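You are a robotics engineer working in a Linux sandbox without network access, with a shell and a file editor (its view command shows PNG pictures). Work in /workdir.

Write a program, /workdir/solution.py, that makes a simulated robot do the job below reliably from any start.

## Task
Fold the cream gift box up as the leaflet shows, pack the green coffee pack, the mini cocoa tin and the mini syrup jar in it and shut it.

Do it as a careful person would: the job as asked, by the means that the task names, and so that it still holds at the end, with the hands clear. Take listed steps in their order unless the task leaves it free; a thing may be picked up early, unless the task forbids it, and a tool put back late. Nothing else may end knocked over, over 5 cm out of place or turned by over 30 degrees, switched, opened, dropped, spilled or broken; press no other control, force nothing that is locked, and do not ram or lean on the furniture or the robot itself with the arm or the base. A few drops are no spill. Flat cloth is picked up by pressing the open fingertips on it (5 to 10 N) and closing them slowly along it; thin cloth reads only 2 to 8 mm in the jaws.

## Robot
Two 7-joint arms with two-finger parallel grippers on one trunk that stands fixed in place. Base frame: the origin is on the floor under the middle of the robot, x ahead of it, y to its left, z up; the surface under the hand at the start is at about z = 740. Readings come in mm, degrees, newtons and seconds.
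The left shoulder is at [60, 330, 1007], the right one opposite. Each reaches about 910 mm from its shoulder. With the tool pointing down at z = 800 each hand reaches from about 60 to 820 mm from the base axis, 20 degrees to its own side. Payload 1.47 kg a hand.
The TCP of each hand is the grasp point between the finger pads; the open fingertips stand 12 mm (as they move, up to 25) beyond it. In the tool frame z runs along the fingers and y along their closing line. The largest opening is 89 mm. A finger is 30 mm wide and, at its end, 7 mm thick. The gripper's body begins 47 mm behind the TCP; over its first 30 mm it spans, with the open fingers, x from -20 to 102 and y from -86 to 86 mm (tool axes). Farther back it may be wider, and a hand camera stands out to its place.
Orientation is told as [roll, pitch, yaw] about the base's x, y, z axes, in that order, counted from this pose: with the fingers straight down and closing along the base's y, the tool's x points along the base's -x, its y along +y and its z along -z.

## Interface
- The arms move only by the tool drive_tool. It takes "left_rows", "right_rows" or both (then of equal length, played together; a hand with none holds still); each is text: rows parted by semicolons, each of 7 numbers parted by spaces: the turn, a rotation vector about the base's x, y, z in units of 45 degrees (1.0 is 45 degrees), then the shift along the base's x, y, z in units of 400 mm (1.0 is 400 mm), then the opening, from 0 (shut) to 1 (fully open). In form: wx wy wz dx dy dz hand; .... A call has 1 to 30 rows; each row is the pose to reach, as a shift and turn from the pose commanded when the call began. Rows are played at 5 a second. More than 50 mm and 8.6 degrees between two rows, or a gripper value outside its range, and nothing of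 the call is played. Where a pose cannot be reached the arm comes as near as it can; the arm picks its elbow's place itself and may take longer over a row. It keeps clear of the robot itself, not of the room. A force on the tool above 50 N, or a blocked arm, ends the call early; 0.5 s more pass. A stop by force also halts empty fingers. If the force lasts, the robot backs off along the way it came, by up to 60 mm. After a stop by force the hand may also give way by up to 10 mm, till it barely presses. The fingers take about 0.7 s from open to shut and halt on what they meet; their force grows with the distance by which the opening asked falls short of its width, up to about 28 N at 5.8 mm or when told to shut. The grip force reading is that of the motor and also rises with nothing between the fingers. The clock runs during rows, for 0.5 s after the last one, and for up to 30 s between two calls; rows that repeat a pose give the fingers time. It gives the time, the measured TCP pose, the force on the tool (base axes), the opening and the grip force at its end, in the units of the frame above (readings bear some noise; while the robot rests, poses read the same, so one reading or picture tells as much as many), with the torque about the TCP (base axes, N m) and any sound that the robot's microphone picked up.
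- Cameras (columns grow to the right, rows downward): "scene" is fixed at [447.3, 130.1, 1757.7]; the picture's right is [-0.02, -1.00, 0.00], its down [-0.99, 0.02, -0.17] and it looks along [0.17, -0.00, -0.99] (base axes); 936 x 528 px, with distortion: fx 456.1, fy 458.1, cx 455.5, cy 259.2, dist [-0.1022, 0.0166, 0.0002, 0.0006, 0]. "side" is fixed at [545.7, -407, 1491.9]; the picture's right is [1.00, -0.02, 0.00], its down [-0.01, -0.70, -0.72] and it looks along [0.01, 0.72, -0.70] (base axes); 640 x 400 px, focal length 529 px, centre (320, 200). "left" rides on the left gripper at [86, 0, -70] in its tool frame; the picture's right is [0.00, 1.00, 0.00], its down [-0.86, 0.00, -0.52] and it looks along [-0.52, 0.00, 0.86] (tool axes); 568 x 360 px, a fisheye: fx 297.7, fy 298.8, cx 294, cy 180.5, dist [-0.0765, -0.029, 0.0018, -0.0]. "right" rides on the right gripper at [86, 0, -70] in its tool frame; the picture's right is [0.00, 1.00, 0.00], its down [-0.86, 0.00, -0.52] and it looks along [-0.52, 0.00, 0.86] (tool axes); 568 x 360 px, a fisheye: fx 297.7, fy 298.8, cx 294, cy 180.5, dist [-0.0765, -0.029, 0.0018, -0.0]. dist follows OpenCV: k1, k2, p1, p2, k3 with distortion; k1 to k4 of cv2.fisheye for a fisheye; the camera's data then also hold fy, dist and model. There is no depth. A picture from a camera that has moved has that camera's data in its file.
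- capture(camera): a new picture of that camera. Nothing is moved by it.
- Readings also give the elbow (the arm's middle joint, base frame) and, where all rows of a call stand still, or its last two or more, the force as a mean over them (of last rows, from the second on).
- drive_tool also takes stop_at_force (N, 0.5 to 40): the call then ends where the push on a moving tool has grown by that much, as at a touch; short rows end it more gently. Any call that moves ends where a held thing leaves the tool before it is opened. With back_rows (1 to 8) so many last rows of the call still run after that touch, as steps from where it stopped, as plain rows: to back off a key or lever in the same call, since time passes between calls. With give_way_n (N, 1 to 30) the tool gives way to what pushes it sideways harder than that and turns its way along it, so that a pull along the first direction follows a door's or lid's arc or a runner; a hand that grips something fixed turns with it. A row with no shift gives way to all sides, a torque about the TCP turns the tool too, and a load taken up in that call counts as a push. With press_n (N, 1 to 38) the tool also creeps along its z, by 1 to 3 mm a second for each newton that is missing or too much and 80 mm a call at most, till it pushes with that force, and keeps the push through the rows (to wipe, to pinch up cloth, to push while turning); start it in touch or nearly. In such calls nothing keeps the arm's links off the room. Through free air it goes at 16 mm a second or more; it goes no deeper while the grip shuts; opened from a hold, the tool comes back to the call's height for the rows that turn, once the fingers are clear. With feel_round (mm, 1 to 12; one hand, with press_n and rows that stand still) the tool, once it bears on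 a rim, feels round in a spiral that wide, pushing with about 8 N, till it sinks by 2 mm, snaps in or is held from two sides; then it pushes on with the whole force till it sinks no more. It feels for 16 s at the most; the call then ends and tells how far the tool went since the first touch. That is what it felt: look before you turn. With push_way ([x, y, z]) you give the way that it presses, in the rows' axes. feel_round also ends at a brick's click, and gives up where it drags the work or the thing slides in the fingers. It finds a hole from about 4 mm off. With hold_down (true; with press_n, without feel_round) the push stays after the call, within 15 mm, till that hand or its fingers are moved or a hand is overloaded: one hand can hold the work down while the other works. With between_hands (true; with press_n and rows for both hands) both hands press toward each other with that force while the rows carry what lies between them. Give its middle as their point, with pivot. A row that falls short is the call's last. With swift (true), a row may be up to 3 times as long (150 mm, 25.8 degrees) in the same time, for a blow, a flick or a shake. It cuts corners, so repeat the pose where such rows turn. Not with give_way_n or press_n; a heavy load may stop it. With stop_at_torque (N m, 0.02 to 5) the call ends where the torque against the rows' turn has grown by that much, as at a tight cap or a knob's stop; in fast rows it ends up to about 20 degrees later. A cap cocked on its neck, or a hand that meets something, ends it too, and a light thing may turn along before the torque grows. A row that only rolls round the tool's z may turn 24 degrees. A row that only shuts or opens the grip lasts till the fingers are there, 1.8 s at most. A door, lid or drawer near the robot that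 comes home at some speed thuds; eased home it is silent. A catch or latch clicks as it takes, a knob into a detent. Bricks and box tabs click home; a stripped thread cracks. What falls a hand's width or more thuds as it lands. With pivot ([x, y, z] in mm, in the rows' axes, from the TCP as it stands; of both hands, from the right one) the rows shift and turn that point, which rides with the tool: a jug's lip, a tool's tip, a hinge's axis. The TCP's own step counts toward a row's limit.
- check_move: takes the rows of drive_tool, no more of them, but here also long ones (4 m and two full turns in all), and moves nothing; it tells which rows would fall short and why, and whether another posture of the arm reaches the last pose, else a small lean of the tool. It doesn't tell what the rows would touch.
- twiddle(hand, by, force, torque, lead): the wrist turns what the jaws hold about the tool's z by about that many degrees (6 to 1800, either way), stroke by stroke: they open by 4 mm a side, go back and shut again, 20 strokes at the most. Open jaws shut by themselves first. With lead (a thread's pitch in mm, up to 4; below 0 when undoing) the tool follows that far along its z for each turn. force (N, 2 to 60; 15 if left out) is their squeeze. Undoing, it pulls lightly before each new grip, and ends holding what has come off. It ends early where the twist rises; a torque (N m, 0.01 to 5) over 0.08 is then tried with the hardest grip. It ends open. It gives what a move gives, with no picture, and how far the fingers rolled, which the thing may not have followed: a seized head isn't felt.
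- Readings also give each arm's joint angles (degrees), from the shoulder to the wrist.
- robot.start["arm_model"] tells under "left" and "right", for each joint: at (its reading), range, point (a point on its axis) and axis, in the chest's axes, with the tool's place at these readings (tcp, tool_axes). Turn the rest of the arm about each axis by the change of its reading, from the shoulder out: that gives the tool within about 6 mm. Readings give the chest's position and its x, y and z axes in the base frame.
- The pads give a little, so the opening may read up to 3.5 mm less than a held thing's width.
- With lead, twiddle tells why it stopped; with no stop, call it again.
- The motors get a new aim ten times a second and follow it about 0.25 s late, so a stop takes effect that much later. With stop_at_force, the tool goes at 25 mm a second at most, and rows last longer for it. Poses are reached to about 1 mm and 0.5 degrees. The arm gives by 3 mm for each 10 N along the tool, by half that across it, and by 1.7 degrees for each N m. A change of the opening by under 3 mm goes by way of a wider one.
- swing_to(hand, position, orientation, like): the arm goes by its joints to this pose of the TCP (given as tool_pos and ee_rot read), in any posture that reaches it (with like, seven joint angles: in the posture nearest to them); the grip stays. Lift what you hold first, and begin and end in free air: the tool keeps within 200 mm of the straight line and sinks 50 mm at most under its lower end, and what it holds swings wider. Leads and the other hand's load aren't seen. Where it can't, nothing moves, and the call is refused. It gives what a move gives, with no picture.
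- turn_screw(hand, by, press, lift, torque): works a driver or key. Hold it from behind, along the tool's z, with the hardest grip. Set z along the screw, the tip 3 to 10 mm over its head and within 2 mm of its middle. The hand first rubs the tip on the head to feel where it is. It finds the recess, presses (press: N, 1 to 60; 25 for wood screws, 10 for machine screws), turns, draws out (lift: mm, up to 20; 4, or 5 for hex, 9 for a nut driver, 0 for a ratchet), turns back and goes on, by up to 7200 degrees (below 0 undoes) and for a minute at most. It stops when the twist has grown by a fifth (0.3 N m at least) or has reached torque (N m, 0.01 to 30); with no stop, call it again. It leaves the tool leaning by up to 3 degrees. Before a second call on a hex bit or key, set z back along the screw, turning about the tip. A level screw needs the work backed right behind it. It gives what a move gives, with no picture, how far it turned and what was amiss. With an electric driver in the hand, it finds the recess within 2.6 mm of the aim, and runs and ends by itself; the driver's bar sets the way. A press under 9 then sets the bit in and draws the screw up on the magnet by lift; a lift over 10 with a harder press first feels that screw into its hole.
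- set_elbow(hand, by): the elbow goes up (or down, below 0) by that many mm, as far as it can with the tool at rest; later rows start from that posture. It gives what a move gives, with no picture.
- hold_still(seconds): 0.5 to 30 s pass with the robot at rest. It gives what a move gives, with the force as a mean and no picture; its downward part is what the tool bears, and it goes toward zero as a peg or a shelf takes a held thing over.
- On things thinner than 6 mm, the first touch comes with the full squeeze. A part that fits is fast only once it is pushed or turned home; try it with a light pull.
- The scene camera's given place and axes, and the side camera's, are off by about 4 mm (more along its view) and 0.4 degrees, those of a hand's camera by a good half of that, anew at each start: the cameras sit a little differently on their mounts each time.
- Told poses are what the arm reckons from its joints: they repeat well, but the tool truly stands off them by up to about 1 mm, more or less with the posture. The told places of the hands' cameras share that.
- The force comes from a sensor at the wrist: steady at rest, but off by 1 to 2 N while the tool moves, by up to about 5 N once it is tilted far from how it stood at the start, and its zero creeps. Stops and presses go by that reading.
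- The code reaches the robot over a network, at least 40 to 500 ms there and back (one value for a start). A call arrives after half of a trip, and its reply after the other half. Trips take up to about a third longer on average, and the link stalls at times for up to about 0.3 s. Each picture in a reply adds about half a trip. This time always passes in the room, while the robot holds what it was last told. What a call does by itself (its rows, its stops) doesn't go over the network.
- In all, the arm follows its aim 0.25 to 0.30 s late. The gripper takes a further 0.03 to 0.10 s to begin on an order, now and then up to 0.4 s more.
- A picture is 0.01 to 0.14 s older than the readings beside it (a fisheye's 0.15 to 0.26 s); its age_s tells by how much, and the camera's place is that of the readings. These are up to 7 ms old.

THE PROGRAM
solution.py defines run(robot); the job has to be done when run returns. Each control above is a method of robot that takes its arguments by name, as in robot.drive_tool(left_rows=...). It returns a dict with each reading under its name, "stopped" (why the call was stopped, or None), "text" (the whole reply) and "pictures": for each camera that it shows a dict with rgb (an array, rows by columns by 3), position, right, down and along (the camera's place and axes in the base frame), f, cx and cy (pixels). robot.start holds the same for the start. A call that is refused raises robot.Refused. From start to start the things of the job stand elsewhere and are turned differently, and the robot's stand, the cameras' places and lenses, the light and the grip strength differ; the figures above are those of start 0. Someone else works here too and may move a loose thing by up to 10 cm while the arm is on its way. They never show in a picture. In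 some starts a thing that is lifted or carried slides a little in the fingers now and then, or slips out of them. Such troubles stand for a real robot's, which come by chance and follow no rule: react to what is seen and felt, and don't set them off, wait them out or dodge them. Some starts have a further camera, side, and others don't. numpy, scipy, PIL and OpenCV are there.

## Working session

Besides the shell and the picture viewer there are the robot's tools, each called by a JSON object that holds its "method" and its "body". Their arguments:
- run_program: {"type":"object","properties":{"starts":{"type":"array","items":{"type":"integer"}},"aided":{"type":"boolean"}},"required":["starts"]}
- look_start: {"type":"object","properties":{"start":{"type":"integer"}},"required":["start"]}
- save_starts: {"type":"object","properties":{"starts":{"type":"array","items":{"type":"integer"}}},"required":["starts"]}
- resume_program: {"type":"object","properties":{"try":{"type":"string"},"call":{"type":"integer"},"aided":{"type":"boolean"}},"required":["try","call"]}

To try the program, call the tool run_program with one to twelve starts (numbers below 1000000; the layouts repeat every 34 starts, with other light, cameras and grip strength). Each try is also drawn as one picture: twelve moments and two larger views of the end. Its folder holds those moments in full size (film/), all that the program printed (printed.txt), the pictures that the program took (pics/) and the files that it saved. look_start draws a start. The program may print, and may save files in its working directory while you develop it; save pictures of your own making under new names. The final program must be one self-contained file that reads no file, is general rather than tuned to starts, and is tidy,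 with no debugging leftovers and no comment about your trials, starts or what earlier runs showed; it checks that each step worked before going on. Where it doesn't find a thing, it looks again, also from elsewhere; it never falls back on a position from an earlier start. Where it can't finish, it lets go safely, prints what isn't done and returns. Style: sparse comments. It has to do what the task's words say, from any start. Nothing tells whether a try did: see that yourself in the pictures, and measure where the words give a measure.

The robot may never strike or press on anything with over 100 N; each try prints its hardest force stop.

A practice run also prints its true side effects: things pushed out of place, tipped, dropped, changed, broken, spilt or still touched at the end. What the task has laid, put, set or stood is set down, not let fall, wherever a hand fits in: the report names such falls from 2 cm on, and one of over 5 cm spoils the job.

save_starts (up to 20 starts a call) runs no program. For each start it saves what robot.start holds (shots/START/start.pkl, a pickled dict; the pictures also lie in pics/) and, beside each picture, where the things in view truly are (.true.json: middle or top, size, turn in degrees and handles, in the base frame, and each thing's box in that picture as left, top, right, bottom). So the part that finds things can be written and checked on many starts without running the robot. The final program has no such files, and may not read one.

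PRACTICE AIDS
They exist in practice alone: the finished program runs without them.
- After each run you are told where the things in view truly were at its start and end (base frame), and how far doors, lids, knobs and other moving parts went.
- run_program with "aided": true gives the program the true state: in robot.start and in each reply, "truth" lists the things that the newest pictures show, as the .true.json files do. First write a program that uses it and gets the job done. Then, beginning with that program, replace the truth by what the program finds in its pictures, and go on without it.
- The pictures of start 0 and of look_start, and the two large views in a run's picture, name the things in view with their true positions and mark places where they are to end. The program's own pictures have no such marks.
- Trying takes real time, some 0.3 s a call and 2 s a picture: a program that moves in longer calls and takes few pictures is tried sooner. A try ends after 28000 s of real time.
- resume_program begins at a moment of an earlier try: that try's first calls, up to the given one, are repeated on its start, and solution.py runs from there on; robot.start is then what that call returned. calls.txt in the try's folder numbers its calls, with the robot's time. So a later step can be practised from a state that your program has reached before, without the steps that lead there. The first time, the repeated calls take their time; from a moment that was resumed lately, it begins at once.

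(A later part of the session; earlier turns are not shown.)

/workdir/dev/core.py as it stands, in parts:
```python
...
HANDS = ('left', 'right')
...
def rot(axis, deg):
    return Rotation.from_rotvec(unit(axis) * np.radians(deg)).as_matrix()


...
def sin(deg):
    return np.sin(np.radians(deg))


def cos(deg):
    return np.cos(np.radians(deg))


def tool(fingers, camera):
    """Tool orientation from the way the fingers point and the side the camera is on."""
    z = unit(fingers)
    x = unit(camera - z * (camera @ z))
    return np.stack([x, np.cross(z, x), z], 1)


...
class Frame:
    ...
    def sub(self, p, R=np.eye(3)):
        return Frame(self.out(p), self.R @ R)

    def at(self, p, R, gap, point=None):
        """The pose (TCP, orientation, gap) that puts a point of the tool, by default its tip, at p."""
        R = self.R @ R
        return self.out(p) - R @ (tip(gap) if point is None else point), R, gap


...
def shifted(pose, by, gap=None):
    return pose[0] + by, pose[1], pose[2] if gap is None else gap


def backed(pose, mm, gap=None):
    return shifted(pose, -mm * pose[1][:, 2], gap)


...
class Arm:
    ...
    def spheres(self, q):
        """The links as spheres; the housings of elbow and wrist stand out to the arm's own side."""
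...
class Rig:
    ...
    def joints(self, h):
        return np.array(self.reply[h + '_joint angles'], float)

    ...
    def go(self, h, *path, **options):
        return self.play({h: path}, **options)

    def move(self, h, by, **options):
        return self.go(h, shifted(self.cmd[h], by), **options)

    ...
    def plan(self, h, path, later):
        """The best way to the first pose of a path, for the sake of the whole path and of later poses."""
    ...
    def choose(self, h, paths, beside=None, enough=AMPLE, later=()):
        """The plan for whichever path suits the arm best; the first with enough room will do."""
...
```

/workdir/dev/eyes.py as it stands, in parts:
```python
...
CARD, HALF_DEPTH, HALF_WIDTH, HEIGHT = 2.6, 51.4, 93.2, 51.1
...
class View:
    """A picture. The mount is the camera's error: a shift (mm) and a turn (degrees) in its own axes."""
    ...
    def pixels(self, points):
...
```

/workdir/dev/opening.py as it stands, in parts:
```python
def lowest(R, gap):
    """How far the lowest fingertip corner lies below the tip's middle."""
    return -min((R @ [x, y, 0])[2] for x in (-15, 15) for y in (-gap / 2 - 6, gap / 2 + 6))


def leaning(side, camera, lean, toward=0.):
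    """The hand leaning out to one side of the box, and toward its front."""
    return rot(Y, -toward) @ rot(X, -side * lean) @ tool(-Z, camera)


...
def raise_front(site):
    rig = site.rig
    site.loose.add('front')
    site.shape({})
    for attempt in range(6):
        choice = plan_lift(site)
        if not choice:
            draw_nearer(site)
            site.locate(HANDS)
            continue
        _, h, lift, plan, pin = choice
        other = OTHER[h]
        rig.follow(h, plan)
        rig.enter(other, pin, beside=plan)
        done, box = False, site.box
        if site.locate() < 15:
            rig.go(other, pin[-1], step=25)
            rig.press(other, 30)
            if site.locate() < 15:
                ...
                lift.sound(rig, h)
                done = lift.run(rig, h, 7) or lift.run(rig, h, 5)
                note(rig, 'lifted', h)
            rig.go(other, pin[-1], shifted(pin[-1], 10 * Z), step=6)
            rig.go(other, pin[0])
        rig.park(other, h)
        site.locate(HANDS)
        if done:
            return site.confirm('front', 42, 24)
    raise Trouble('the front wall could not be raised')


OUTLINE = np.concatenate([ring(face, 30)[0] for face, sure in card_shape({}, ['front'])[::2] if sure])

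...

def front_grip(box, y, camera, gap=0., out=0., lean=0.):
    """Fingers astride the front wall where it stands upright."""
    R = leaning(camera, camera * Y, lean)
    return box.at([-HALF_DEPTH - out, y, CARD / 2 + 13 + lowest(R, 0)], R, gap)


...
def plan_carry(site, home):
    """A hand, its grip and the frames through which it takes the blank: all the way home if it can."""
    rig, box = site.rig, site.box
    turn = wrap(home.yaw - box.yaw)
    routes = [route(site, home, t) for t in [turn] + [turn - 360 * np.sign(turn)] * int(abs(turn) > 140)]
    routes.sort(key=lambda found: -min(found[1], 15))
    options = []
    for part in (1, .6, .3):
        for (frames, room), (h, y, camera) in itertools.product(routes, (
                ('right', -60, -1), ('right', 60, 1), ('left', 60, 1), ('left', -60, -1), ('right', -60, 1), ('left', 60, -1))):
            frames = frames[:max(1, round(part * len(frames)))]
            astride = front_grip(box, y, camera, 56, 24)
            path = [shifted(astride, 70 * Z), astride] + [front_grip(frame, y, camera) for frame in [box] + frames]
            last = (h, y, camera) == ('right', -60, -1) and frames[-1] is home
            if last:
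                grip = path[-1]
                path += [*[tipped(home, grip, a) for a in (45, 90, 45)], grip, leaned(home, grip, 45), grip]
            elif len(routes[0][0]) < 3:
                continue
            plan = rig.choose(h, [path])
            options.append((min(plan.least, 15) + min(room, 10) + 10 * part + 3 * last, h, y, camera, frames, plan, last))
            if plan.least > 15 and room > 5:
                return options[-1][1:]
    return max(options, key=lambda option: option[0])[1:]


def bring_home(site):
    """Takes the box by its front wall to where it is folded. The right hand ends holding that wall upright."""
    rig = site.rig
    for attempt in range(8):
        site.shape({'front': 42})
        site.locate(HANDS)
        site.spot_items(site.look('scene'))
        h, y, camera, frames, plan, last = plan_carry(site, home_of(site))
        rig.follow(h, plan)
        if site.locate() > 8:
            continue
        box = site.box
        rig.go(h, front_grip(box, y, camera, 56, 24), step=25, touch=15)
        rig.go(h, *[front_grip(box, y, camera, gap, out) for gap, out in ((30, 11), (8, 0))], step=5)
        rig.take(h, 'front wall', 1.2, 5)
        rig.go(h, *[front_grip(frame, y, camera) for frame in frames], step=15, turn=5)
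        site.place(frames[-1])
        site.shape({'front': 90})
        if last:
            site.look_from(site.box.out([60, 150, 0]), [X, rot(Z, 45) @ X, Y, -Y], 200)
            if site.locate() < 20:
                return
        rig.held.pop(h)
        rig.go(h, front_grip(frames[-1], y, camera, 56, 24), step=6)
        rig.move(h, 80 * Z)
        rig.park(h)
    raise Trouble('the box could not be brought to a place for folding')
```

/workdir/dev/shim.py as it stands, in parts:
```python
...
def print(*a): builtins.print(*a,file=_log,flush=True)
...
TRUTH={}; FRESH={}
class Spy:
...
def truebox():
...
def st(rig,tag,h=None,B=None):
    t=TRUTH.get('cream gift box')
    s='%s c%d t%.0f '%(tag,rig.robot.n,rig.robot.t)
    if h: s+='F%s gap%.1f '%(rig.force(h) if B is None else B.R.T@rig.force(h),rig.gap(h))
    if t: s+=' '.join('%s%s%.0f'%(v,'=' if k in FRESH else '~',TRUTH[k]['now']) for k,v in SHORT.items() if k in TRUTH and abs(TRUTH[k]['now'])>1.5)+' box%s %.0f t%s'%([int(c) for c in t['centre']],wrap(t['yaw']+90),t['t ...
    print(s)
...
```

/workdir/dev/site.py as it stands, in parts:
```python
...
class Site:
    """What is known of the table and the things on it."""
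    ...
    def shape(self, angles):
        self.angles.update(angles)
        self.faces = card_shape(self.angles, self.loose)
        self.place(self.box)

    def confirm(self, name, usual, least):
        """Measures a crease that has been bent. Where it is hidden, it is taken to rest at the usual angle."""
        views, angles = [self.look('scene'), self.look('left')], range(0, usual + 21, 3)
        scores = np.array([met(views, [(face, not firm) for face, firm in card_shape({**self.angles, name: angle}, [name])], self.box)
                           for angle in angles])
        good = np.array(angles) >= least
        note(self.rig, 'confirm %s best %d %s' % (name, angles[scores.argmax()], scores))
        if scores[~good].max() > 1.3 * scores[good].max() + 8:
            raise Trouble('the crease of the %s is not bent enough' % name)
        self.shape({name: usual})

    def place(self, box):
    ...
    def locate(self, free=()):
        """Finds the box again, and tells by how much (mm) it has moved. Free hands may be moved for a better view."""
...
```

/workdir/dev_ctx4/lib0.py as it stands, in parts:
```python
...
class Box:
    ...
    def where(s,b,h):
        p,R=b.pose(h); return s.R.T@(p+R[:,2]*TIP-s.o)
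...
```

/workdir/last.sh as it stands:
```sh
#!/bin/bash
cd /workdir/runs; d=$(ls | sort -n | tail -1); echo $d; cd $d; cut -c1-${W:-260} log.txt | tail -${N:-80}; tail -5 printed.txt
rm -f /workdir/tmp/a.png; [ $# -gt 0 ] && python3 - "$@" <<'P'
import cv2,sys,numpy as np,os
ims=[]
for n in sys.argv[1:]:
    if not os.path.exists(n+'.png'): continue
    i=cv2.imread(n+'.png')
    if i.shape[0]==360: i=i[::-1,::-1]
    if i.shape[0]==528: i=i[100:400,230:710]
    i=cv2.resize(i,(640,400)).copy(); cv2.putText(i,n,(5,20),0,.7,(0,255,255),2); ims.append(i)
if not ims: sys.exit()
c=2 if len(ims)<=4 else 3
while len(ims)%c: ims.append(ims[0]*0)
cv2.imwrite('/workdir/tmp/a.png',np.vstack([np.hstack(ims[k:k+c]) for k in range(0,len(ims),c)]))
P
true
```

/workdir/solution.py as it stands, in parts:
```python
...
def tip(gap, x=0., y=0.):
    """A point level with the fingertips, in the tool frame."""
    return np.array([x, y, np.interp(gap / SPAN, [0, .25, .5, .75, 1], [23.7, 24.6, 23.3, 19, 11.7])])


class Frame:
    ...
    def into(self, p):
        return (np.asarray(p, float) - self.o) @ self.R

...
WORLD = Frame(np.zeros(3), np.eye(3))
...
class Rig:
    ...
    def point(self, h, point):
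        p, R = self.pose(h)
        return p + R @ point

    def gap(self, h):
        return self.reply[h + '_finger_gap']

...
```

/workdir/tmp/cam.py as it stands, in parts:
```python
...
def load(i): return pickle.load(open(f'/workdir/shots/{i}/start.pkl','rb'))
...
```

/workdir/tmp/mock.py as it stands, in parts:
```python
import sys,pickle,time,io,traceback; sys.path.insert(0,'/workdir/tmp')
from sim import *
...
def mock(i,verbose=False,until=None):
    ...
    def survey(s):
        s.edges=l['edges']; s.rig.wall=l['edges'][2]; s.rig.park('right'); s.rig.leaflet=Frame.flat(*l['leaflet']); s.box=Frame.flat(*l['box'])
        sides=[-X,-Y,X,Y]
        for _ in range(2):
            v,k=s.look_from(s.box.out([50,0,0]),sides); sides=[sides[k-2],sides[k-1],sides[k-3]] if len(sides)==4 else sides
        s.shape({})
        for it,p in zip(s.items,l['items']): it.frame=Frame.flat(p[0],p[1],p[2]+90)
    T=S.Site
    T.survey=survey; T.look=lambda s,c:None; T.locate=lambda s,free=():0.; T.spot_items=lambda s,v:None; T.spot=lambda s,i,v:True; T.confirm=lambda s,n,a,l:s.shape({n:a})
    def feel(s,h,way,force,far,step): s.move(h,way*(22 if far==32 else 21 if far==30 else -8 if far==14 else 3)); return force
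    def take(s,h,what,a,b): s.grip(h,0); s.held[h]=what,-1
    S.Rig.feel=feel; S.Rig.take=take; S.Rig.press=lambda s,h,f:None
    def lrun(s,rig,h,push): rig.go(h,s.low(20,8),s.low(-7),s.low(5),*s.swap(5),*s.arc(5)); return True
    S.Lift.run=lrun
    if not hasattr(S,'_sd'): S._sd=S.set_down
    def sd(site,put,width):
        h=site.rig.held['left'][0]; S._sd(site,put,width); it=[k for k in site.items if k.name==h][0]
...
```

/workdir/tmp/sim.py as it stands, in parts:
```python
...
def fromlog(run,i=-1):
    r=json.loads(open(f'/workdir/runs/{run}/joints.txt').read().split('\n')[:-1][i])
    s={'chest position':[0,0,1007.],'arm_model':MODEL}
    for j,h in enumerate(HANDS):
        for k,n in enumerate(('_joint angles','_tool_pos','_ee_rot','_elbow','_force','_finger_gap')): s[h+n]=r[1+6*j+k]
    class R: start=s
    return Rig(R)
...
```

```bash
cd /workdir
cat >> dev/shim.py <<'E'

import pickle, base64
def _fr(f): return f and (f.o.tolist(),f.R.tolist())
def save_state(site,name):
    r=site.rig
    pickle.dump(dict(step=name,n=r.robot.n,box=_fr(site.box),edges=site.edges,wall=r.wall,leaflet=_fr(r.leaflet),mounts={k:v.tolist() for k,v in site.mounts.items()},
        angles=site.angles,loose=site.loose,items=[(_fr(i.frame),i.packed) for i in site.items],held=r.held,cmd={h:(c[0].tolist(),c[1].tolist(),float(c[2])) for h,c in r.cmd.items()},truth=TRUTH),open('state_%d.pkl'%r.robot.n,'wb'))
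def load_state(robot,text):
    d=pickle.loads(base64.b64decode(text)); TRUTH.update(d['truth']); spy=Spy(robot); spy.n=d['n']; site=Site(Rig(spy)); r=site.rig
    fr=lambda f: f and Frame(f[0],np.array(f[1]))
    site.box,site.edges,r.wall,r.leaflet,site.angles,site.loose,r.held=fr(d['box']),d['edges'],d['wall'],fr(d['leaflet']),d['angles'],d['loose'],d['held']
    for k,v in d['mounts'].items(): site.mounts[k][:]=v
    for i,(f,p) in zip(site.items,d['items']): i.frame,i.packed=fr(f),p
    r.cmd={h:(np.array(c[0]),np.array(c[1]),c[2]) for h,c in d['cmd'].items()}
    site.shape({})
    return site,d['step']
_steps_for=steps_for
FIRST=LAST=None
def steps_for(site):
    steps=_steps_for(site); names=[n for n,_ in steps]
    steps=steps[names.index(FIRST) if FIRST else 0:names.index(LAST)+1 if LAST else None]
    def wrapped(name,step):
        def f():
            if hasattr(site.rig.robot,'n'): save_state(site,name)
            step()
            if name==LAST: save_state(site,(names+[''])[names.index(name)+1]); raise Done
        return f
    return [(n,wrapped(n,s)) for n,s in steps]
class Done(Exception): pass
E
python3 - <<'E'
import sys; sys.path.insert(0,'/workdir/tmp')
from ed import sub
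sub('main',("def run(robot):\n    site = Site(Rig(robot))\n    steps = steps_for(site)\n","def work(site):\n    steps = steps_for(site)\n"),
 ("except (Trouble, robot.Refused) as trouble:\n                print('Trouble in","except (Trouble, site.rig.robot.Refused) as trouble:\n                print('Trouble in"),
 ("    print('The box is folded, packed and shut.')\n","    print('The box is folded, packed and shut.')\n\n\ndef run(robot):\n    work(Site(Rig(robot)))\n"))
E
cat > mk.sh <<'E'
#!/bin/bash
# dev build: ./mk.sh ['last step'] ; ./rs.sh for resumes
cd /workdir; cat dev/core.py dev/eyes.py dev/site.py dev/opening.py dev/folding.py dev/packing.py dev/closing.py dev/main.py dev/shim.py > solution.py
[ "$1" = base ] && exit
[ -n "$1" ] && echo "LAST='$1'" >> solution.py
cat >> solution.py <<'Q'
def run(robot):
    try: work(Site(Rig(Spy(robot))))
    except Done: pass
Q
python3 -m py_compile solution.py
E
cat > rs.sh <<'E'
#!/bin/bash
# ./rs.sh RUNDIR CALL ['last step' | -]   ('-': body of test(site,rig) from stdin)
cd /workdir; ./mk.sh base
echo "STATE='$(base64 -w0 runs/$1/state_$2.pkl)'" >> solution.py
if [ "$3" = - ]; then cat > tmp/run.txt; cat tmp/run.txt >> solution.py; cat >> solution.py <<'Q'
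def run(robot):
    site,_=load_state(robot,STATE); test(site,site.rig)
Q
else [ -n "$3" ] && echo "LAST='$3'" >> solution.py
cat >> solution.py <<'Q'
def run(robot):
    global FIRST
    site,FIRST=load_state(robot,STATE)
    try: work(site)
    except Done: pass
Q
fi; python3 -m py_compile solution.py
E
chmod +x rs.sh
python3 - <<'E'
import sys; sys.path.insert(0,'/workdir/tmp')
from ed import sub
sub('opening',('''def front_grip(box, y, camera, gap=0., out=0., lean=0.):
    """Fingers astride the front wall where it stands upright."""
    R = leaning(camera, camera * Y, lean)
    return box.at([-HALF_DEPTH - out, y, CARD / 2 + 13 + lowest(R, 0)], R, gap)
''','''def front_grip(box, y, camera, gap=0., lean=0.):
    """Fingers astride the front wall where it stands upright."""
    R = leaning(camera, camera * Y, lean)
    return box.at([-HALF_DEPTH, y, CARD / 2 + 13 + lowest(R, 0)], R, gap)


def front_catch(box, y, camera, rest, slope):
    """Fingers at a slope close on the front wall and stand it up. They follow its edge, which would jam on a pad."""
    def astride(wall, hand, play):
        R = rot(Y, hand - 90) @ tool(-Z, camera * Y)
        across = 24 * np.tan(np.radians(hand - wall))
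        middle = [-HALF_DEPTH - HEIGHT * cos(wall), y, CARD / 2 + HEIGHT * sin(wall)] + rot(Y, hand - 90) @ [across / 2, 0, -24]
        return box.at(middle, R, across + CARD + play)

    slope = max(slope, rest)
    first = astride(rest, slope, 19)
    return [backed(first, 65), first, *[astride(wall, slope, 3) for wall in np.linspace(rest, slope, 4)],
            *[astride(a, a, 3) for a in np.linspace(slope, 90, 4)], front_grip(box, y, camera, CARD + 3)]
'''),
('''            astride = front_grip(box, y, camera, 56, 24)
            path = [shifted(astride, 70 * Z), astride] + [front_grip(frame, y, camera) for frame in [box] + frames]
''','''            path = [front_grip(frame, y, camera) for frame in frames]
'''),
('''            plan = rig.choose(h, [path])
            options.append((min(plan.least, 15) + min(room, 10) + 10 * part + 3 * last, h, y, camera, frames, plan, last))
''','''            plan = rig.choose(h, [front_catch(box, y, camera, site.angles['front'], slope) + path for slope in SLOPES], enough=15)
            options.append((min(plan.least, 15) + min(room, 10) + 10 * part + 3 * last, h, y, camera, frames, plan, last))
'''),
('''        site.shape({'front': 42})
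        site.locate(HANDS)
''','''        site.locate(HANDS)
        site.confirm('front', 45, 24)
'''),
('''        box = site.box
        rig.go(h, front_grip(box, y, camera, 56, 24), step=25, touch=15)
        rig.go(h, *[front_grip(box, y, camera, gap, out) for gap, out in ((30, 11), (8, 0))], step=5)
''','''        catch = front_catch(site.box, y, camera, site.angles['front'], SLOPES[plan.number])
        rig.go(h, catch[1], step=25, touch=15)
        rig.go(h, *catch[2:], step=8, turn=5)
'''),
('''        rig.go(h, front_grip(frames[-1], y, camera, 56, 24), step=6)
        rig.move(h, 80 * Z)
''','''        rig.go(h, *front_catch(site.box, y, camera, 45, 90)[-2::-1], step=8)
'''),
('''OUTLINE = np.concatenate(''','''SLOPES = 48, 66, 90
OUTLINE = np.concatenate('''),
("            return site.confirm('front', 42, 24)","            return site.confirm('front', 39, 24)"))
sub('site',('''        self.shape({name: usual})
''','''        near = np.where(np.abs(np.array(angles) - usual) < 22, scores, 0)
        peak = np.maximum(near - .75 * near.max(), 0)
        clear = near.max() > 1.4 * np.median(scores) + 8
        self.shape({name: peak @ angles / peak.sum() if clear else usual})
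'''))
E
sed -i 's/T.confirm=lambda s,n,a,l:s.shape({n:a})/T.confirm=lambda s,n,a,l:s.shape({n:39 if n=="front" else a})/' tmp/mock.py
./mk.sh; OMP_NUM_THREADS=1 python3 tmp/mock.py 2 6 11 21 3 1
```

```text
 2 home [478. -37.] t569 cpu18 low {'turn in the right ears': 9, 'lock the left wall': 10, 'seat the side walls': 7, 'pack the coffee pack': 8} ['relay coffee pack']
 6 home [325.  18.] t518 cpu16 low {} []
11 home [463. -38.] t524 cpu11 low {'raise the back wall': 6, 'lock the left wall': 8, 'seat the side walls': 5} ['relay coffee pack']
21 home [475.  11.] t486 cpu9 low {} []
 3 home [474.  15.] t504 cpu10 low {} []
 1 home [478.  18.] t468 cpu8 low {'seat the side walls': 11} []
```

```bash
cd /workdir; cat >> dev/shim.py <<'E'
VERB=False
_play=Rig.play
def _vplay(rig,paths,*a,**k):
    _play(rig,paths,*a,**k)
    if VERB:
        h=list(paths)[0]; B=truebox() if TRUTH else WORLD
        st(rig,'   . %s %s'%(h[0].upper(),B.into(rig.point(h,tip(rig.gap(h))))),h)
Rig.play=_vplay
E
./mk.sh 'raise the back wall'; sed -i 's/^VERB=False/VERB=True/' solution.py
```

```text
(no output)
```

{"method": "run_program", "body": {"starts": [8], "aided": true}}

```text
start 8: the program ran to its end; ended at 199 s after 122 calls; force stops 0; side effects: none; picture: runs/047_start8/film.png
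truly, at the start (base frame, mm): cream gift box middle [552.0, 104.0, 741.0], turned -81.0 degrees; green coffee pack middle [606.0, 448.0, 756.0], turned 88.0 degrees; cream gift box inside top [556.0, 105.0, 743.0], turned -81.0 degrees; mini cocoa tin middle [523.0, 353.0, 758.0], turned -46.0 degrees; mini syrup jar middle [669.0, 302.0, 760.0], turned 159.0 degrees; cream gift box right front ear middle [494.0, -18.0, 741.0], turned to -0.0 degrees (shut 90.0, open 0.0); cream gift box right wall top middle [574.0, -42.0, 741.0], turned to -0.0 degrees (shut 90.0, open 0.0); cream gift box right outer wall middle [570.0, -14.0, 741.0], turned to -0.0 degrees (shut 90.0, open 0.0); cream gift box right inner wall middle [578.0, -70.0, 741.0], turned to 0.0 degrees (shut 90.0, open 0.0); cream gift box front wall middle [476.0, 93.0, 741.0], turned to 0.0 degrees (shut 90.0, open 0.0); cream gift box right back ear middle [643.0, 4.0, 741.0], turned to 0.0 degrees (shut 90.0, open 0.0); cream gift box back wall middle [628.0, 115.0, 741.0], turned to -0.0 degrees (shut 90.0, open 0.0); cream gift box left inner wall middle [526.0, 278.0, 741.0], turned to 0.0 degrees (shut 90.0, open 0.0); cream gift box left front ear middle [461.0, 204.0, 741.0], turned to -0.0 degrees (shut 90.0, open 0.0); cream gift box left wall top middle [530.0, 250.0, 741.0], turned to -0.0 degrees (shut 90.0, open 0.0); cream gift box left outer wall middle [534.0, 222.0, 741.0], turned to -0.0 degrees (shut 90.0, open 0.0)
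truly, at the end (base frame, mm): cream gift box middle [477.0, 87.0, 774.0], turned -45.0 degrees; green coffee pack middle [606.0, 448.0, 756.0], turned 88.0 degrees; cream gift box inside top [480.0, 90.0, 773.0], turned -45.0 degrees; mini cocoa tin middle [523.0, 353.0, 758.0], turned -46.0 degrees; mini syrup jar middle [669.0, 302.0, 760.0], turned 159.0 degrees; cream gift box left front ear middle [366.0, 134.0, 830.0], turned to 0.0 degrees (shut 90.0, open 0.0); cream gift box left inner wall middle [352.0, 211.0, 775.0], turned to -0.0 degrees (shut 90.0, open 0.0); cream gift box left wall top middle [372.0, 191.0, 774.0], turned to -0.0 degrees (shut 90.0, open 0.0); cream gift box left outer wall middle [392.0, 171.0, 774.0], turned to 0.5 degrees (shut 90.0, open 0.0); cream gift box left back ear middle [442.0, 212.0, 742.0], turned to 0.5 degrees (shut 90.0, open 0.0); cream gift box front wall middle [446.0, 56.0, 831.0], turned to 42.6 degrees (shut 90.0, open 0.0); cream gift box left lid wing middle [505.0, 259.0, 742.0], turned to 0.8 degrees (shut 90.0, open 0.0); cream gift box back wall middle [523.0, 134.0, 742.0], turned to 37.9 degrees (shut 90.0, open 0.0); cream gift box lid middle [576.0, 188.0, 742.0], turned to 0.4 degrees (shut 90.0, open 0.0); cream gift box tuck flap middle [626.0, 239.0, 742.0], turned to 0.2 degrees (shut 90.0, open 0.0); cream gift box right front ear middle [526.0, -23.0, 830.0], turned to 0.0 degrees (shut 90.0, open 0.0)
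truly, parts that move: cream gift box right front ear turns from 90 (shut) to 0 (open) degrees: -0 at the start, -0 to -0 on the way, 0 at the end; cream gift box right wall top turns from 90 (shut) to 0 (open) degrees: -0 at the start, -0 to -0 on the way, -0 at the end; cream gift box right outer wall turns from 90 (shut) to 0 (open) degrees: -0 at the start, -0 to 1.4 on the way, 0.5 at the end; cream gift box right inner wall turns from 90 (shut) to 0 (open) degrees: 0 at the start, 0 to 0 on the way, -0 at the end; cream gift box front wall turns from 90 (shut) to 0 (open) degrees: 0 at the start, 0 to 89.7 on the way, 42.6 at the end; cream gift box right back ear turns from 90 (shut) to 0 (open) degrees: 0 at the start, 0 to 0.5 on the way, 0.5 at the end; cream gift box back wall turns from 90 (shut) to 0 (open) degrees: -0 at the start, -0.1 to 83.9 on the way, 37.9 at the end; cream gift box left inner wall turns from 90 (shut) to 0 (open) degrees: 0 at the start, 0 to 0 on the way, -0 at the end
```

```bash
cd /workdir; N=48 W=200 ./last.sh
```

```text
047_start8
   . L [72.5 50.8 13. ] c87 t143 F[0.3 0.1 0. ] gap0.0 F=88 box[471, 18, 741] 0 t0
   . L [72.4 50.8 11.3] c88 t144 F[0.  0.1 0.6] gap0.0 F=88 box[471, 18, 741] 0 t0
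   . L [72.5 50.9 10.7] c89 t144 F[-1.   0.6  3.6] gap0.0 F=88 box[471, 18, 741] 0 t0
   . L [72.4 50.8  9.7] c90 t146 F[-2.6  2.  11.2] gap0.0 F=88 box[471, 18, 741] 0 t0
   . L [72.3 50.8  9.4] c91 t147 F[-4.6  3.2 19.4] gap0.0 F=88 box[471, 18, 741] 0 t0
   . L [72.3 50.9  9.2] c92 t148 F[-2.5  1.5 24.3] gap0.0 F=88 box[471, 18, 741] 0 t0
   . L [72.6 50.9  9.1] c93 t149 F[-2.7  1.9 27.5] gap0.0 F=88 box[471, 18, 741] 0 t0
   . L [72.5 50.9  9. ] c94 t150 F[-0.2  0.5 27.5] gap0.0 F=88 box[471, 18, 741] 0 t0
   . R [-43.4 -59.4  80.8] c95 t153 F[0.3 0.6 0.9] gap3.0 F=57 B=33 Lo=2 box[480, 17, 770] 1 t33
tipped R c95 t153 F[0.3 0.6 0.9] gap3.0 F=57 B=33 Lo=2 box[480, 17, 770] 1 t33
   . L [61.5 51.7 20.9] c96 t155 F[ 0.3 -0.2  0.1] gap0.0 F=57 B=32 box[481, 16, 770] 0 t33
   . L [209.5  43.5 183.5] c97 t157 F[ 0.4 -0.3  0. ] gap0.0 F=57 B=32 box[481, 16, 770] 0 t33
   . R [-51.1 -59.7  23.8] c98 t158 F[-3.8 -1.2 21.2] gap2.7 F=89 B=32 box[468, 17, 741] 0 t0
   . L [136.2  42.2 162.1] c99 t161 F[ 0.9 -0.4  0.5] gap0.0 F=90 B=66 lid=5 box[468, 17, 742] 0 t0
   . R [-59.1 -59.6  22.2] c100 t163 F[-8.5 -0.3 22.7] gap2.7 F=69 B=66 lid=6 box[469, 17, 742] 0 t0
   . L [ 67.2  42.  165.7] c101 t164 F[ 1.1 -0.1  0.6] gap0.0 F=70 B=84 lid=8 tuck=2 box[469, 17, 742] 0 t1
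   ! call 102 stopped in row 5 (right hand): the arm was blocked (forearm on the robot's body); the comm {'the right forearm leant on something, up to 29 N': ''}
Trouble in the step "raise the back wall": a move was stopped: stopped in row 5 (right hand): the arm was blocked (forearm on the robot's body); the commanded pose is now the measured one
   ! call 103  {'the right forearm leant on something, up to 28 N': ''}
   . R [-62.3 -56.8  15. ] c103 t168 F[-1.7  0.1 -0.8] gap21.3 F=55 B=63 lid=4 box[466, 17, 761] 2 t22
   ! call 104 stopped in row 1 (right hand): the arm was blocked (hand on something outside); the comman {}
While letting go: a move was stopped: stopped in row 1 (right hand): the arm was blocked (hand on something outside); the commanded pose is now the measured one
plan 0 least 71 L c104 t168 F[ 0.6 -0.1  0.8] gap0.0 F=55 B=63 lid=4 box[466, 17, 761] 2 t22
   ! call 105  {'the right forearm leant on something, up to 5 N': ''}
   . L [ 50.9 256.1 259.8] c105 t172 F[ 0.1 -0.4  0.3] gap40.3 F=32 B=36 lid~4 box[434, 61, 742] 35 t0
plan 0 least 30 swing R c105 t172 F[-1.   0.7  0.7] gap21.3 F=32 B=36 lid~4 box[434, 61, 742] 35 t0
   . R [-91.4 -69.6 162.9] c106 t173 F[-1.   0.4 -0.5] gap20.9 F=39 B=36 lid~4 box[442, 66, 772] 34 t36
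   swing right [-51. -48.  29. 141.  21.  84.  56.] [-50. -48.  27. 142.  20.  83.  57.] 176.5
   . R [-344. -306.  260.] c108 t178 F[ 0.1  0.1 -0.5] gap39.9 F=39 B=36 box[442, 66, 772] 34 t36
== raise the back wall c108 t178 F=39 B=36 box[442, 66, 772] 34 t36
locate [434.1  61.6] 34.6 share 0.68/0.68 c110 t178 F=39 B=36 box[442, 66, 772] 34 t36
confirm front best 0 [0 0 0 0 0 0 0 0 0 0 0 0 0 0 0 0 0 0 0 0 0 0] c112 t178 F=39 B=36 box[442, 66, 772] 34 t36
spot coffee pack [602.6 448.8] -1 0.88 c113 t178 F=39 B=36 box[442, 66, 772] 34 t36
spot cocoa tin [521.4 353.4] -1 1.00 c113 t178 F=39 B=36 box[442, 66, 772] 34 t36
spot syrup jar [666.7 304.3] -6 0.68 c113 t178 F=39 B=36 box[442, 66, 772] 34 t36
plan 0 least 34 R c113 t178 F[ 0.1  0.1 -0.5] gap39.9 F=39 B=36 box[442, 66, 772] 34 t36
   . R [-123.6  -60.3   67.7] c114 t183 F[-0.9  0.3 -0.3] gap22.8 F=39 B=36 box[442, 66, 772] 34 t36
locate [434.1  61.5] 34.6 share 0.66/0.66 c116 t183 F=39 B=36 box[442, 66, 772] 34 t36
   . R [-79.8 -59.9  19.8] c117 t188 F[-1.1  0.3 -0.4] gap22.8 F=39 B=36 box[442, 66, 772] 34 t36
   . R [-103.5  -41.4   14.7] c118 t192 F[ 0.2  0.1 -0.1] gap6.1 F=42 B=37 box[472, 85, 773] 44 t37
   . R [-103.9  -40.9   14.5] c119 t193 F[ 0.1  0.1 -0.2] gap0.0 F=42 B=37 box[472, 85, 773] 44 t37
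take front wall R c119 t193 F[ 0.1  0.1 -0.2] gap0.0 F=42 B=37 box[472, 85, 773] 44 t37
Trouble in the step "raise the back wall": the front wall is not in the fingers: they read 0.0 mm
   . R [-107.3  -38.7   13.7] c120 t194 F[ 0.1  0.1 -0.3] gap17.9 F=42 B=37 box[474, 86, 773] 45 t37
   . R [-110.   -37.3   83.6] c121 t195 F[ 0.1  0.2 -0.6] gap17.9 F=43 B=38 box[477, 87, 774] 45 t38
plan 0 least 73 R c121 t195 F[ 0.1  0.2 -0.6] gap17.9 F=43 B=38 box[477, 87, 774] 45 t38
   . R [-434.7 -224.7  259.7] c122 t199 F[ 0.2  0.1 -0.2] gap39.9 F=43 B=38 box[477, 87, 774] 45 t38
Not done: raise the back wall
```

```bash
cd /workdir; cut -c1-170 runs/047_start8/log.txt | tail -75 | head -29; python3 - <<'E'
import json
for l in open('/workdir/runs/047_start8/joints.txt'):
    r=json.loads(l)
    if r[0] in (76,77,78,79,80,81,95,98,100,102): print(r[0],r[7],r[8],r[9],r[10])
E
```

```text
   . R [-59.6 -59.7  24.5] c65 t110 F[-0.9 -0.1 14.7] gap8.4 F=76 box[564, 107, 741] 10 t0
take front wall R c65 t110 F[-0.9 -0.1 14.7] gap8.4 F=76 box[564, 107, 741] 10 t0
Trouble in the step "raise the back wall": the front wall is not in the fingers: they read 8.4 mm
   . R [-72.2 -59.6  23.3] c66 t112 F[-0.8 -0.1 -0.4] gap27.0 F=46 box[576, 109, 743] 10 t1
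   . R [-75.6 -59.8  83.2] c67 t113 F[-0.3  0.  -0.3] gap26.2 F=41 box[576, 109, 742] 10 t0
plan 0 least 75 R c67 t113 F[-0.3  0.  -0.3] gap26.2 F=41 box[576, 109, 742] 10 t0
   . R [-328.7 -438.5  259.7] c68 t117 F[ 0.2  0.1 -0.4] gap39.9 F=41 box[576, 109, 742] 10 t0
== raise the back wall c68 t117 F=41 box[576, 109, 742] 10 t0
locate [575.7 110. ] 10.7 share 0.79/0.79 c70 t117 F=41 box[576, 109, 742] 10 t0
confirm front best 42 [16 16 19 18 16 16 16 19 20 22 22 28 38 80 92 75 33 24 19 14 13 15] c72 t117 F=41 box[576, 109, 742] 10 t0
spot coffee pack [602.6 448.8] -1 0.96 c73 t117 F=41 box[576, 109, 742] 10 t0
spot cocoa tin [521.  353.1] -1 1.00 c73 t117 F=41 box[576, 109, 742] 10 t0
spot syrup jar [666.9 303.6] 11 0.65 c73 t117 F=41 box[576, 109, 742] 10 t0
plan 0 least 46 R c73 t117 F[ 0.2  0.1 -0.4] gap39.9 F=41 box[576, 109, 742] 10 t0
   . R [-115.8  -60.4   66.7] c74 t122 F[-1.1  0.2 -0.3] gap23.9 F=41 box[576, 109, 742] 10 t0
locate [575.7 110. ] 10.7 share 0.79/0.79 c76 t122 F=41 box[576, 109, 742] 10 t0
   . R [-72.3 -59.7  17.9] c77 t126 F[-1.1  0.3 -0.3] gap23.9 F=41 box[576, 109, 742] 10 t0
   . R [-51.3 -59.7  24.5] c78 t130 F[-4.3 -1.4 16.1] gap2.7 F=90 box[577, 110, 741] 11 t0
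   . R [-51.4 -59.7  24.5] c79 t131 F[-3.7 -1.4 16. ] gap2.7 F=90 box[577, 110, 741] 11 t0
take front wall R c79 t131 F[-3.7 -1.4 16. ] gap2.7 F=90 box[577, 110, 741] 11 t0
   . R [-51.9 -59.7  24.3] c80 t134 F[ 5.3  2.4 15.7] gap2.7 F=88 box[472, 18, 741] 0 t0
plan 0 least 51 L c80 t134 F[ 0.  -0.3  0.3] gap39.9 F=88 box[472, 18, 741] 0 t0
   . L [114.4 147.6 199.7] c81 t137 F[ 0.5 -0.1  0.1] gap88.9 F=88 box[471, 18, 741] 0 t0
locate [470.9  17.7] 0.8 share 0.51/0.51 c84 t137 F=88 box[471, 18, 741] 0 t0
plan 0 least 42 L c84 t137 F[ 0.5 -0.1  0.1] gap88.9 F=88 box[471, 18, 741] 0 t0
   . L [92.2 78.4 64.2] c85 t140 F[ 0.5 -0.2  0.5] gap0.0 F=88 box[471, 18, 741] 0 t0
   . L [72.6 50.4 15.1] c86 t142 F[0.6 0.1 0.1] gap0.0 F=88 box[471, 18, 741] 0 t0
   . L [72.5 50.8 13. ] c87 t143 F[0.3 0.1 0. ] gap0.0 F=88 box[471, 18, 741] 0 t0
   . L [72.4 50.8 11.3] c88 t144 F[0.  0.1 0.6] gap0.0 F=88 box[471, 18, 741] 0 t0
77 [-59.5, -84.5, 107.0, 121.5, 108.7, 32.1, 69.3] [499.6, 34.5, 776.1] [-41.9, -0.1, 100.6] [-46.0, -51.9, 1019.9]
78 [-92.8, -71.8, 104.0, 88.9, 71.1, 76.7, 82.0] [537.5, 42.0, 788.3] [-0.4, 0.0, 100.6] [125.0, -51.1, 1087.1]
79 [-92.7, -71.8, 104.0, 89.0, 71.1, 76.7, 82.0] [537.4, 42.0, 788.3] [-0.4, 0.0, 100.6] [124.1, -50.0, 1087.0]
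80 [-66.3, -66.9, 96.0, 125.2, 74.1, 71.0, 81.9] [419.4, -41.6, 788.1] [-1.3, -0.1, 90.3] [-0.9, -59.9, 1117.0]
81 [-66.4, -66.8, 96.0, 125.2, 74.0, 71.1, 81.9] [419.1, -41.7, 788.1] [-1.2, -0.1, 90.3] [-0.9, -59.9, 1117.0]
95 [-69.3, -63.5, 90.0, 120.0, 66.7, 77.0, 82.8] [438.0, -43.2, 844.6] [-0.1, 0.0, 90.6] [16.0, -66.0, 1138.1]
98 [-66.4, -66.8, 95.9, 125.4, 74.0, 71.7, 81.9] [416.5, -43.0, 787.6] [-0.6, -0.1, 90.0] [-1.1, -59.9, 1117.1]
100 [-47.8, -74.7, 97.3, 139.0, 88.2, 53.1, 83.5] [401.6, -42.7, 784.5] [-20.8, -0.6, 90.1] [-92.9, -84.0, 1078.1]
102 [-48.8, -59.7, 122.9, 139.0, 114.6, 0.0, 68.3] [390.6, -47.2, 773.8] [-46.5, -0.8, 89.8] [-82.8, -100.1, 1129.8]
```

View /workdir/runs/047_start8/film.png

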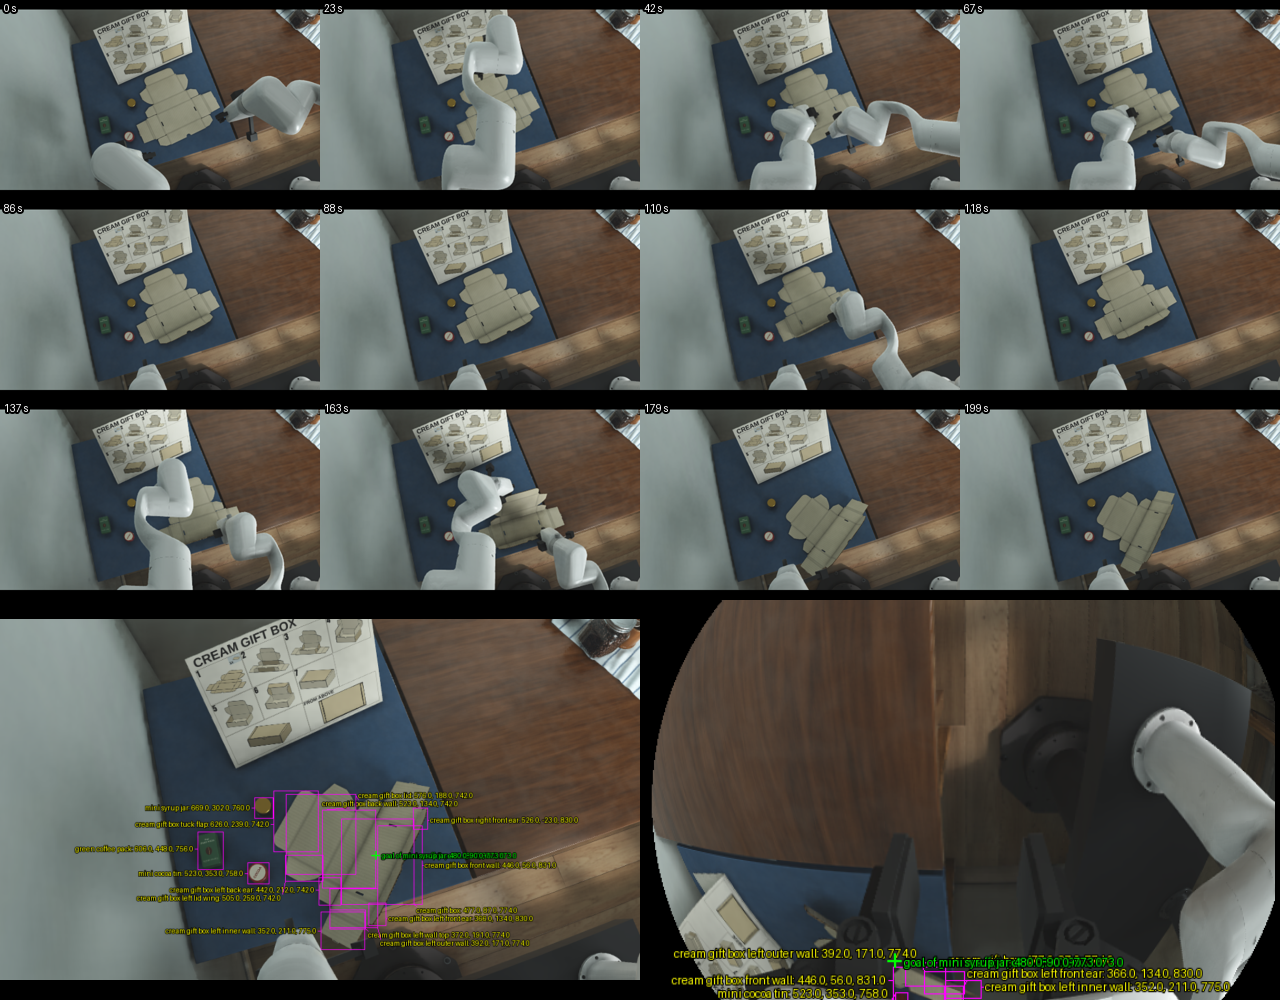

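```bash
cd /workdir
python3 - <<'E'
import cv2,numpy as np,glob,json
ims=[]
for s in (6,31,18):
    i=cv2.imread(f'shots/{s}/pics/000_scene.png') if glob.glob(f'shots/{s}/pics/000_scene.png') else cv2.imread(glob.glob(f'shots/{s}/pics/*scene.png')[0])
    ims.append(cv2.convertScaleAbs(i[228:528,100:800],alpha=1.8))
cv2.imwrite('tmp/a.png',np.vstack(ims))
E
ls shots/6/pics
```

```text
000_left.json
000_left.png
000_left.true.json
000_right.json
000_right.png
000_right.true.json
000_scene.json
000_scene.png
000_scene.true.json
000_side.json
000_side.png
000_side.true.json
```

View /workdir/tmp/a.png

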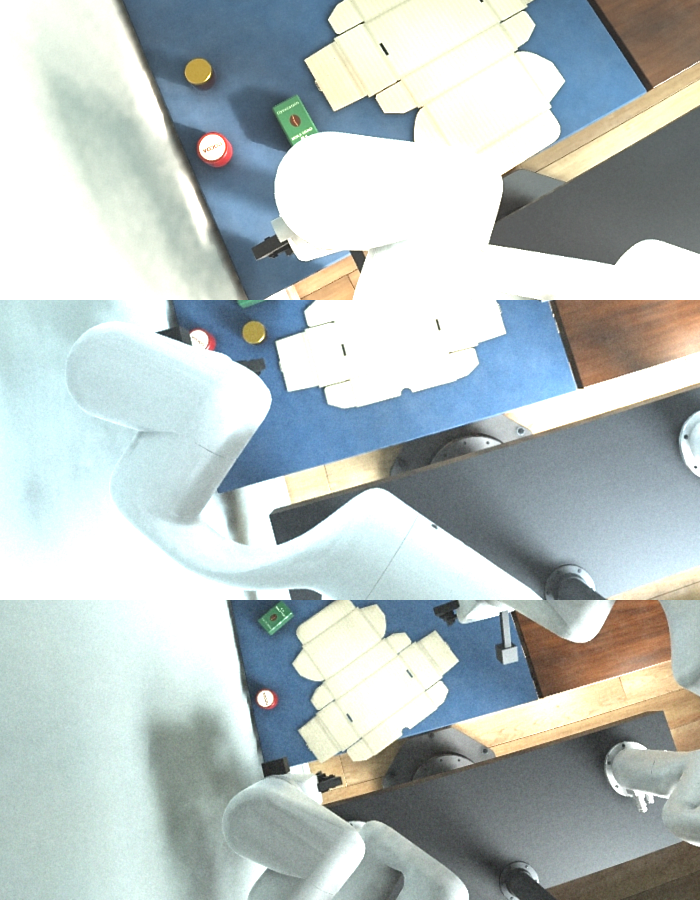

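```bash
cd /workdir; python3 - <<'E'
import sys,pickle; sys.path.insert(0,'tmp')
from sim import *
for s,pts in((18,[(620,508),(600,508),(640,508),(760,340+228-200),(790,470)]),(31,[(670,516),(645,516),(695,516),(372,440)])):
    st=pickle.load(open(f'/workdir/shots/{s}/start.pkl','rb')); v=View(st['pictures']['scene'],np.zeros(6))
    for p in pts:
        r=optimize.least_squares(lambda x:v.pixels(np.array([x[0],x[1],740.]))-p,[0,0]); print(s,p,r.x.round())
rig=fromlog('047_start8',102); print(rig.joints('right')); print(np.c_[rig.arm['right'].spheres(rig.joints('right')),Arm.RADII][:8].round())
E
```

```text
18 (620, 508) [-98. -21.]
18 (600, 508) [-85.  23.]
18 (640, 508) [-111.  -66.]
18 (760, 368) [ 106. -451.]
18 (790, 470) [-139. -445.]
31 (670, 516) [-111.    1.]
31 (645, 516) [-97.  44.]
31 (695, 516) [-125.  -41.]
31 (372, 440) [160. 460.]Traceback (most recent call last):
  File "<stdin>", line 7, in <module>
  File "/workdir/tmp/sim.py", line 5, in fromlog
    r=json.loads(open(f'/workdir/runs/{run}/joints.txt').read().split('\n')[:-1][i])
                 ~~~~~~~~~~~~~~~~~~~~~~~~~~~~~~~~~~~~~~~~~~~~~~~~~~~~~~~~~~~~~~~^^^
IndexError: list index out of range
```

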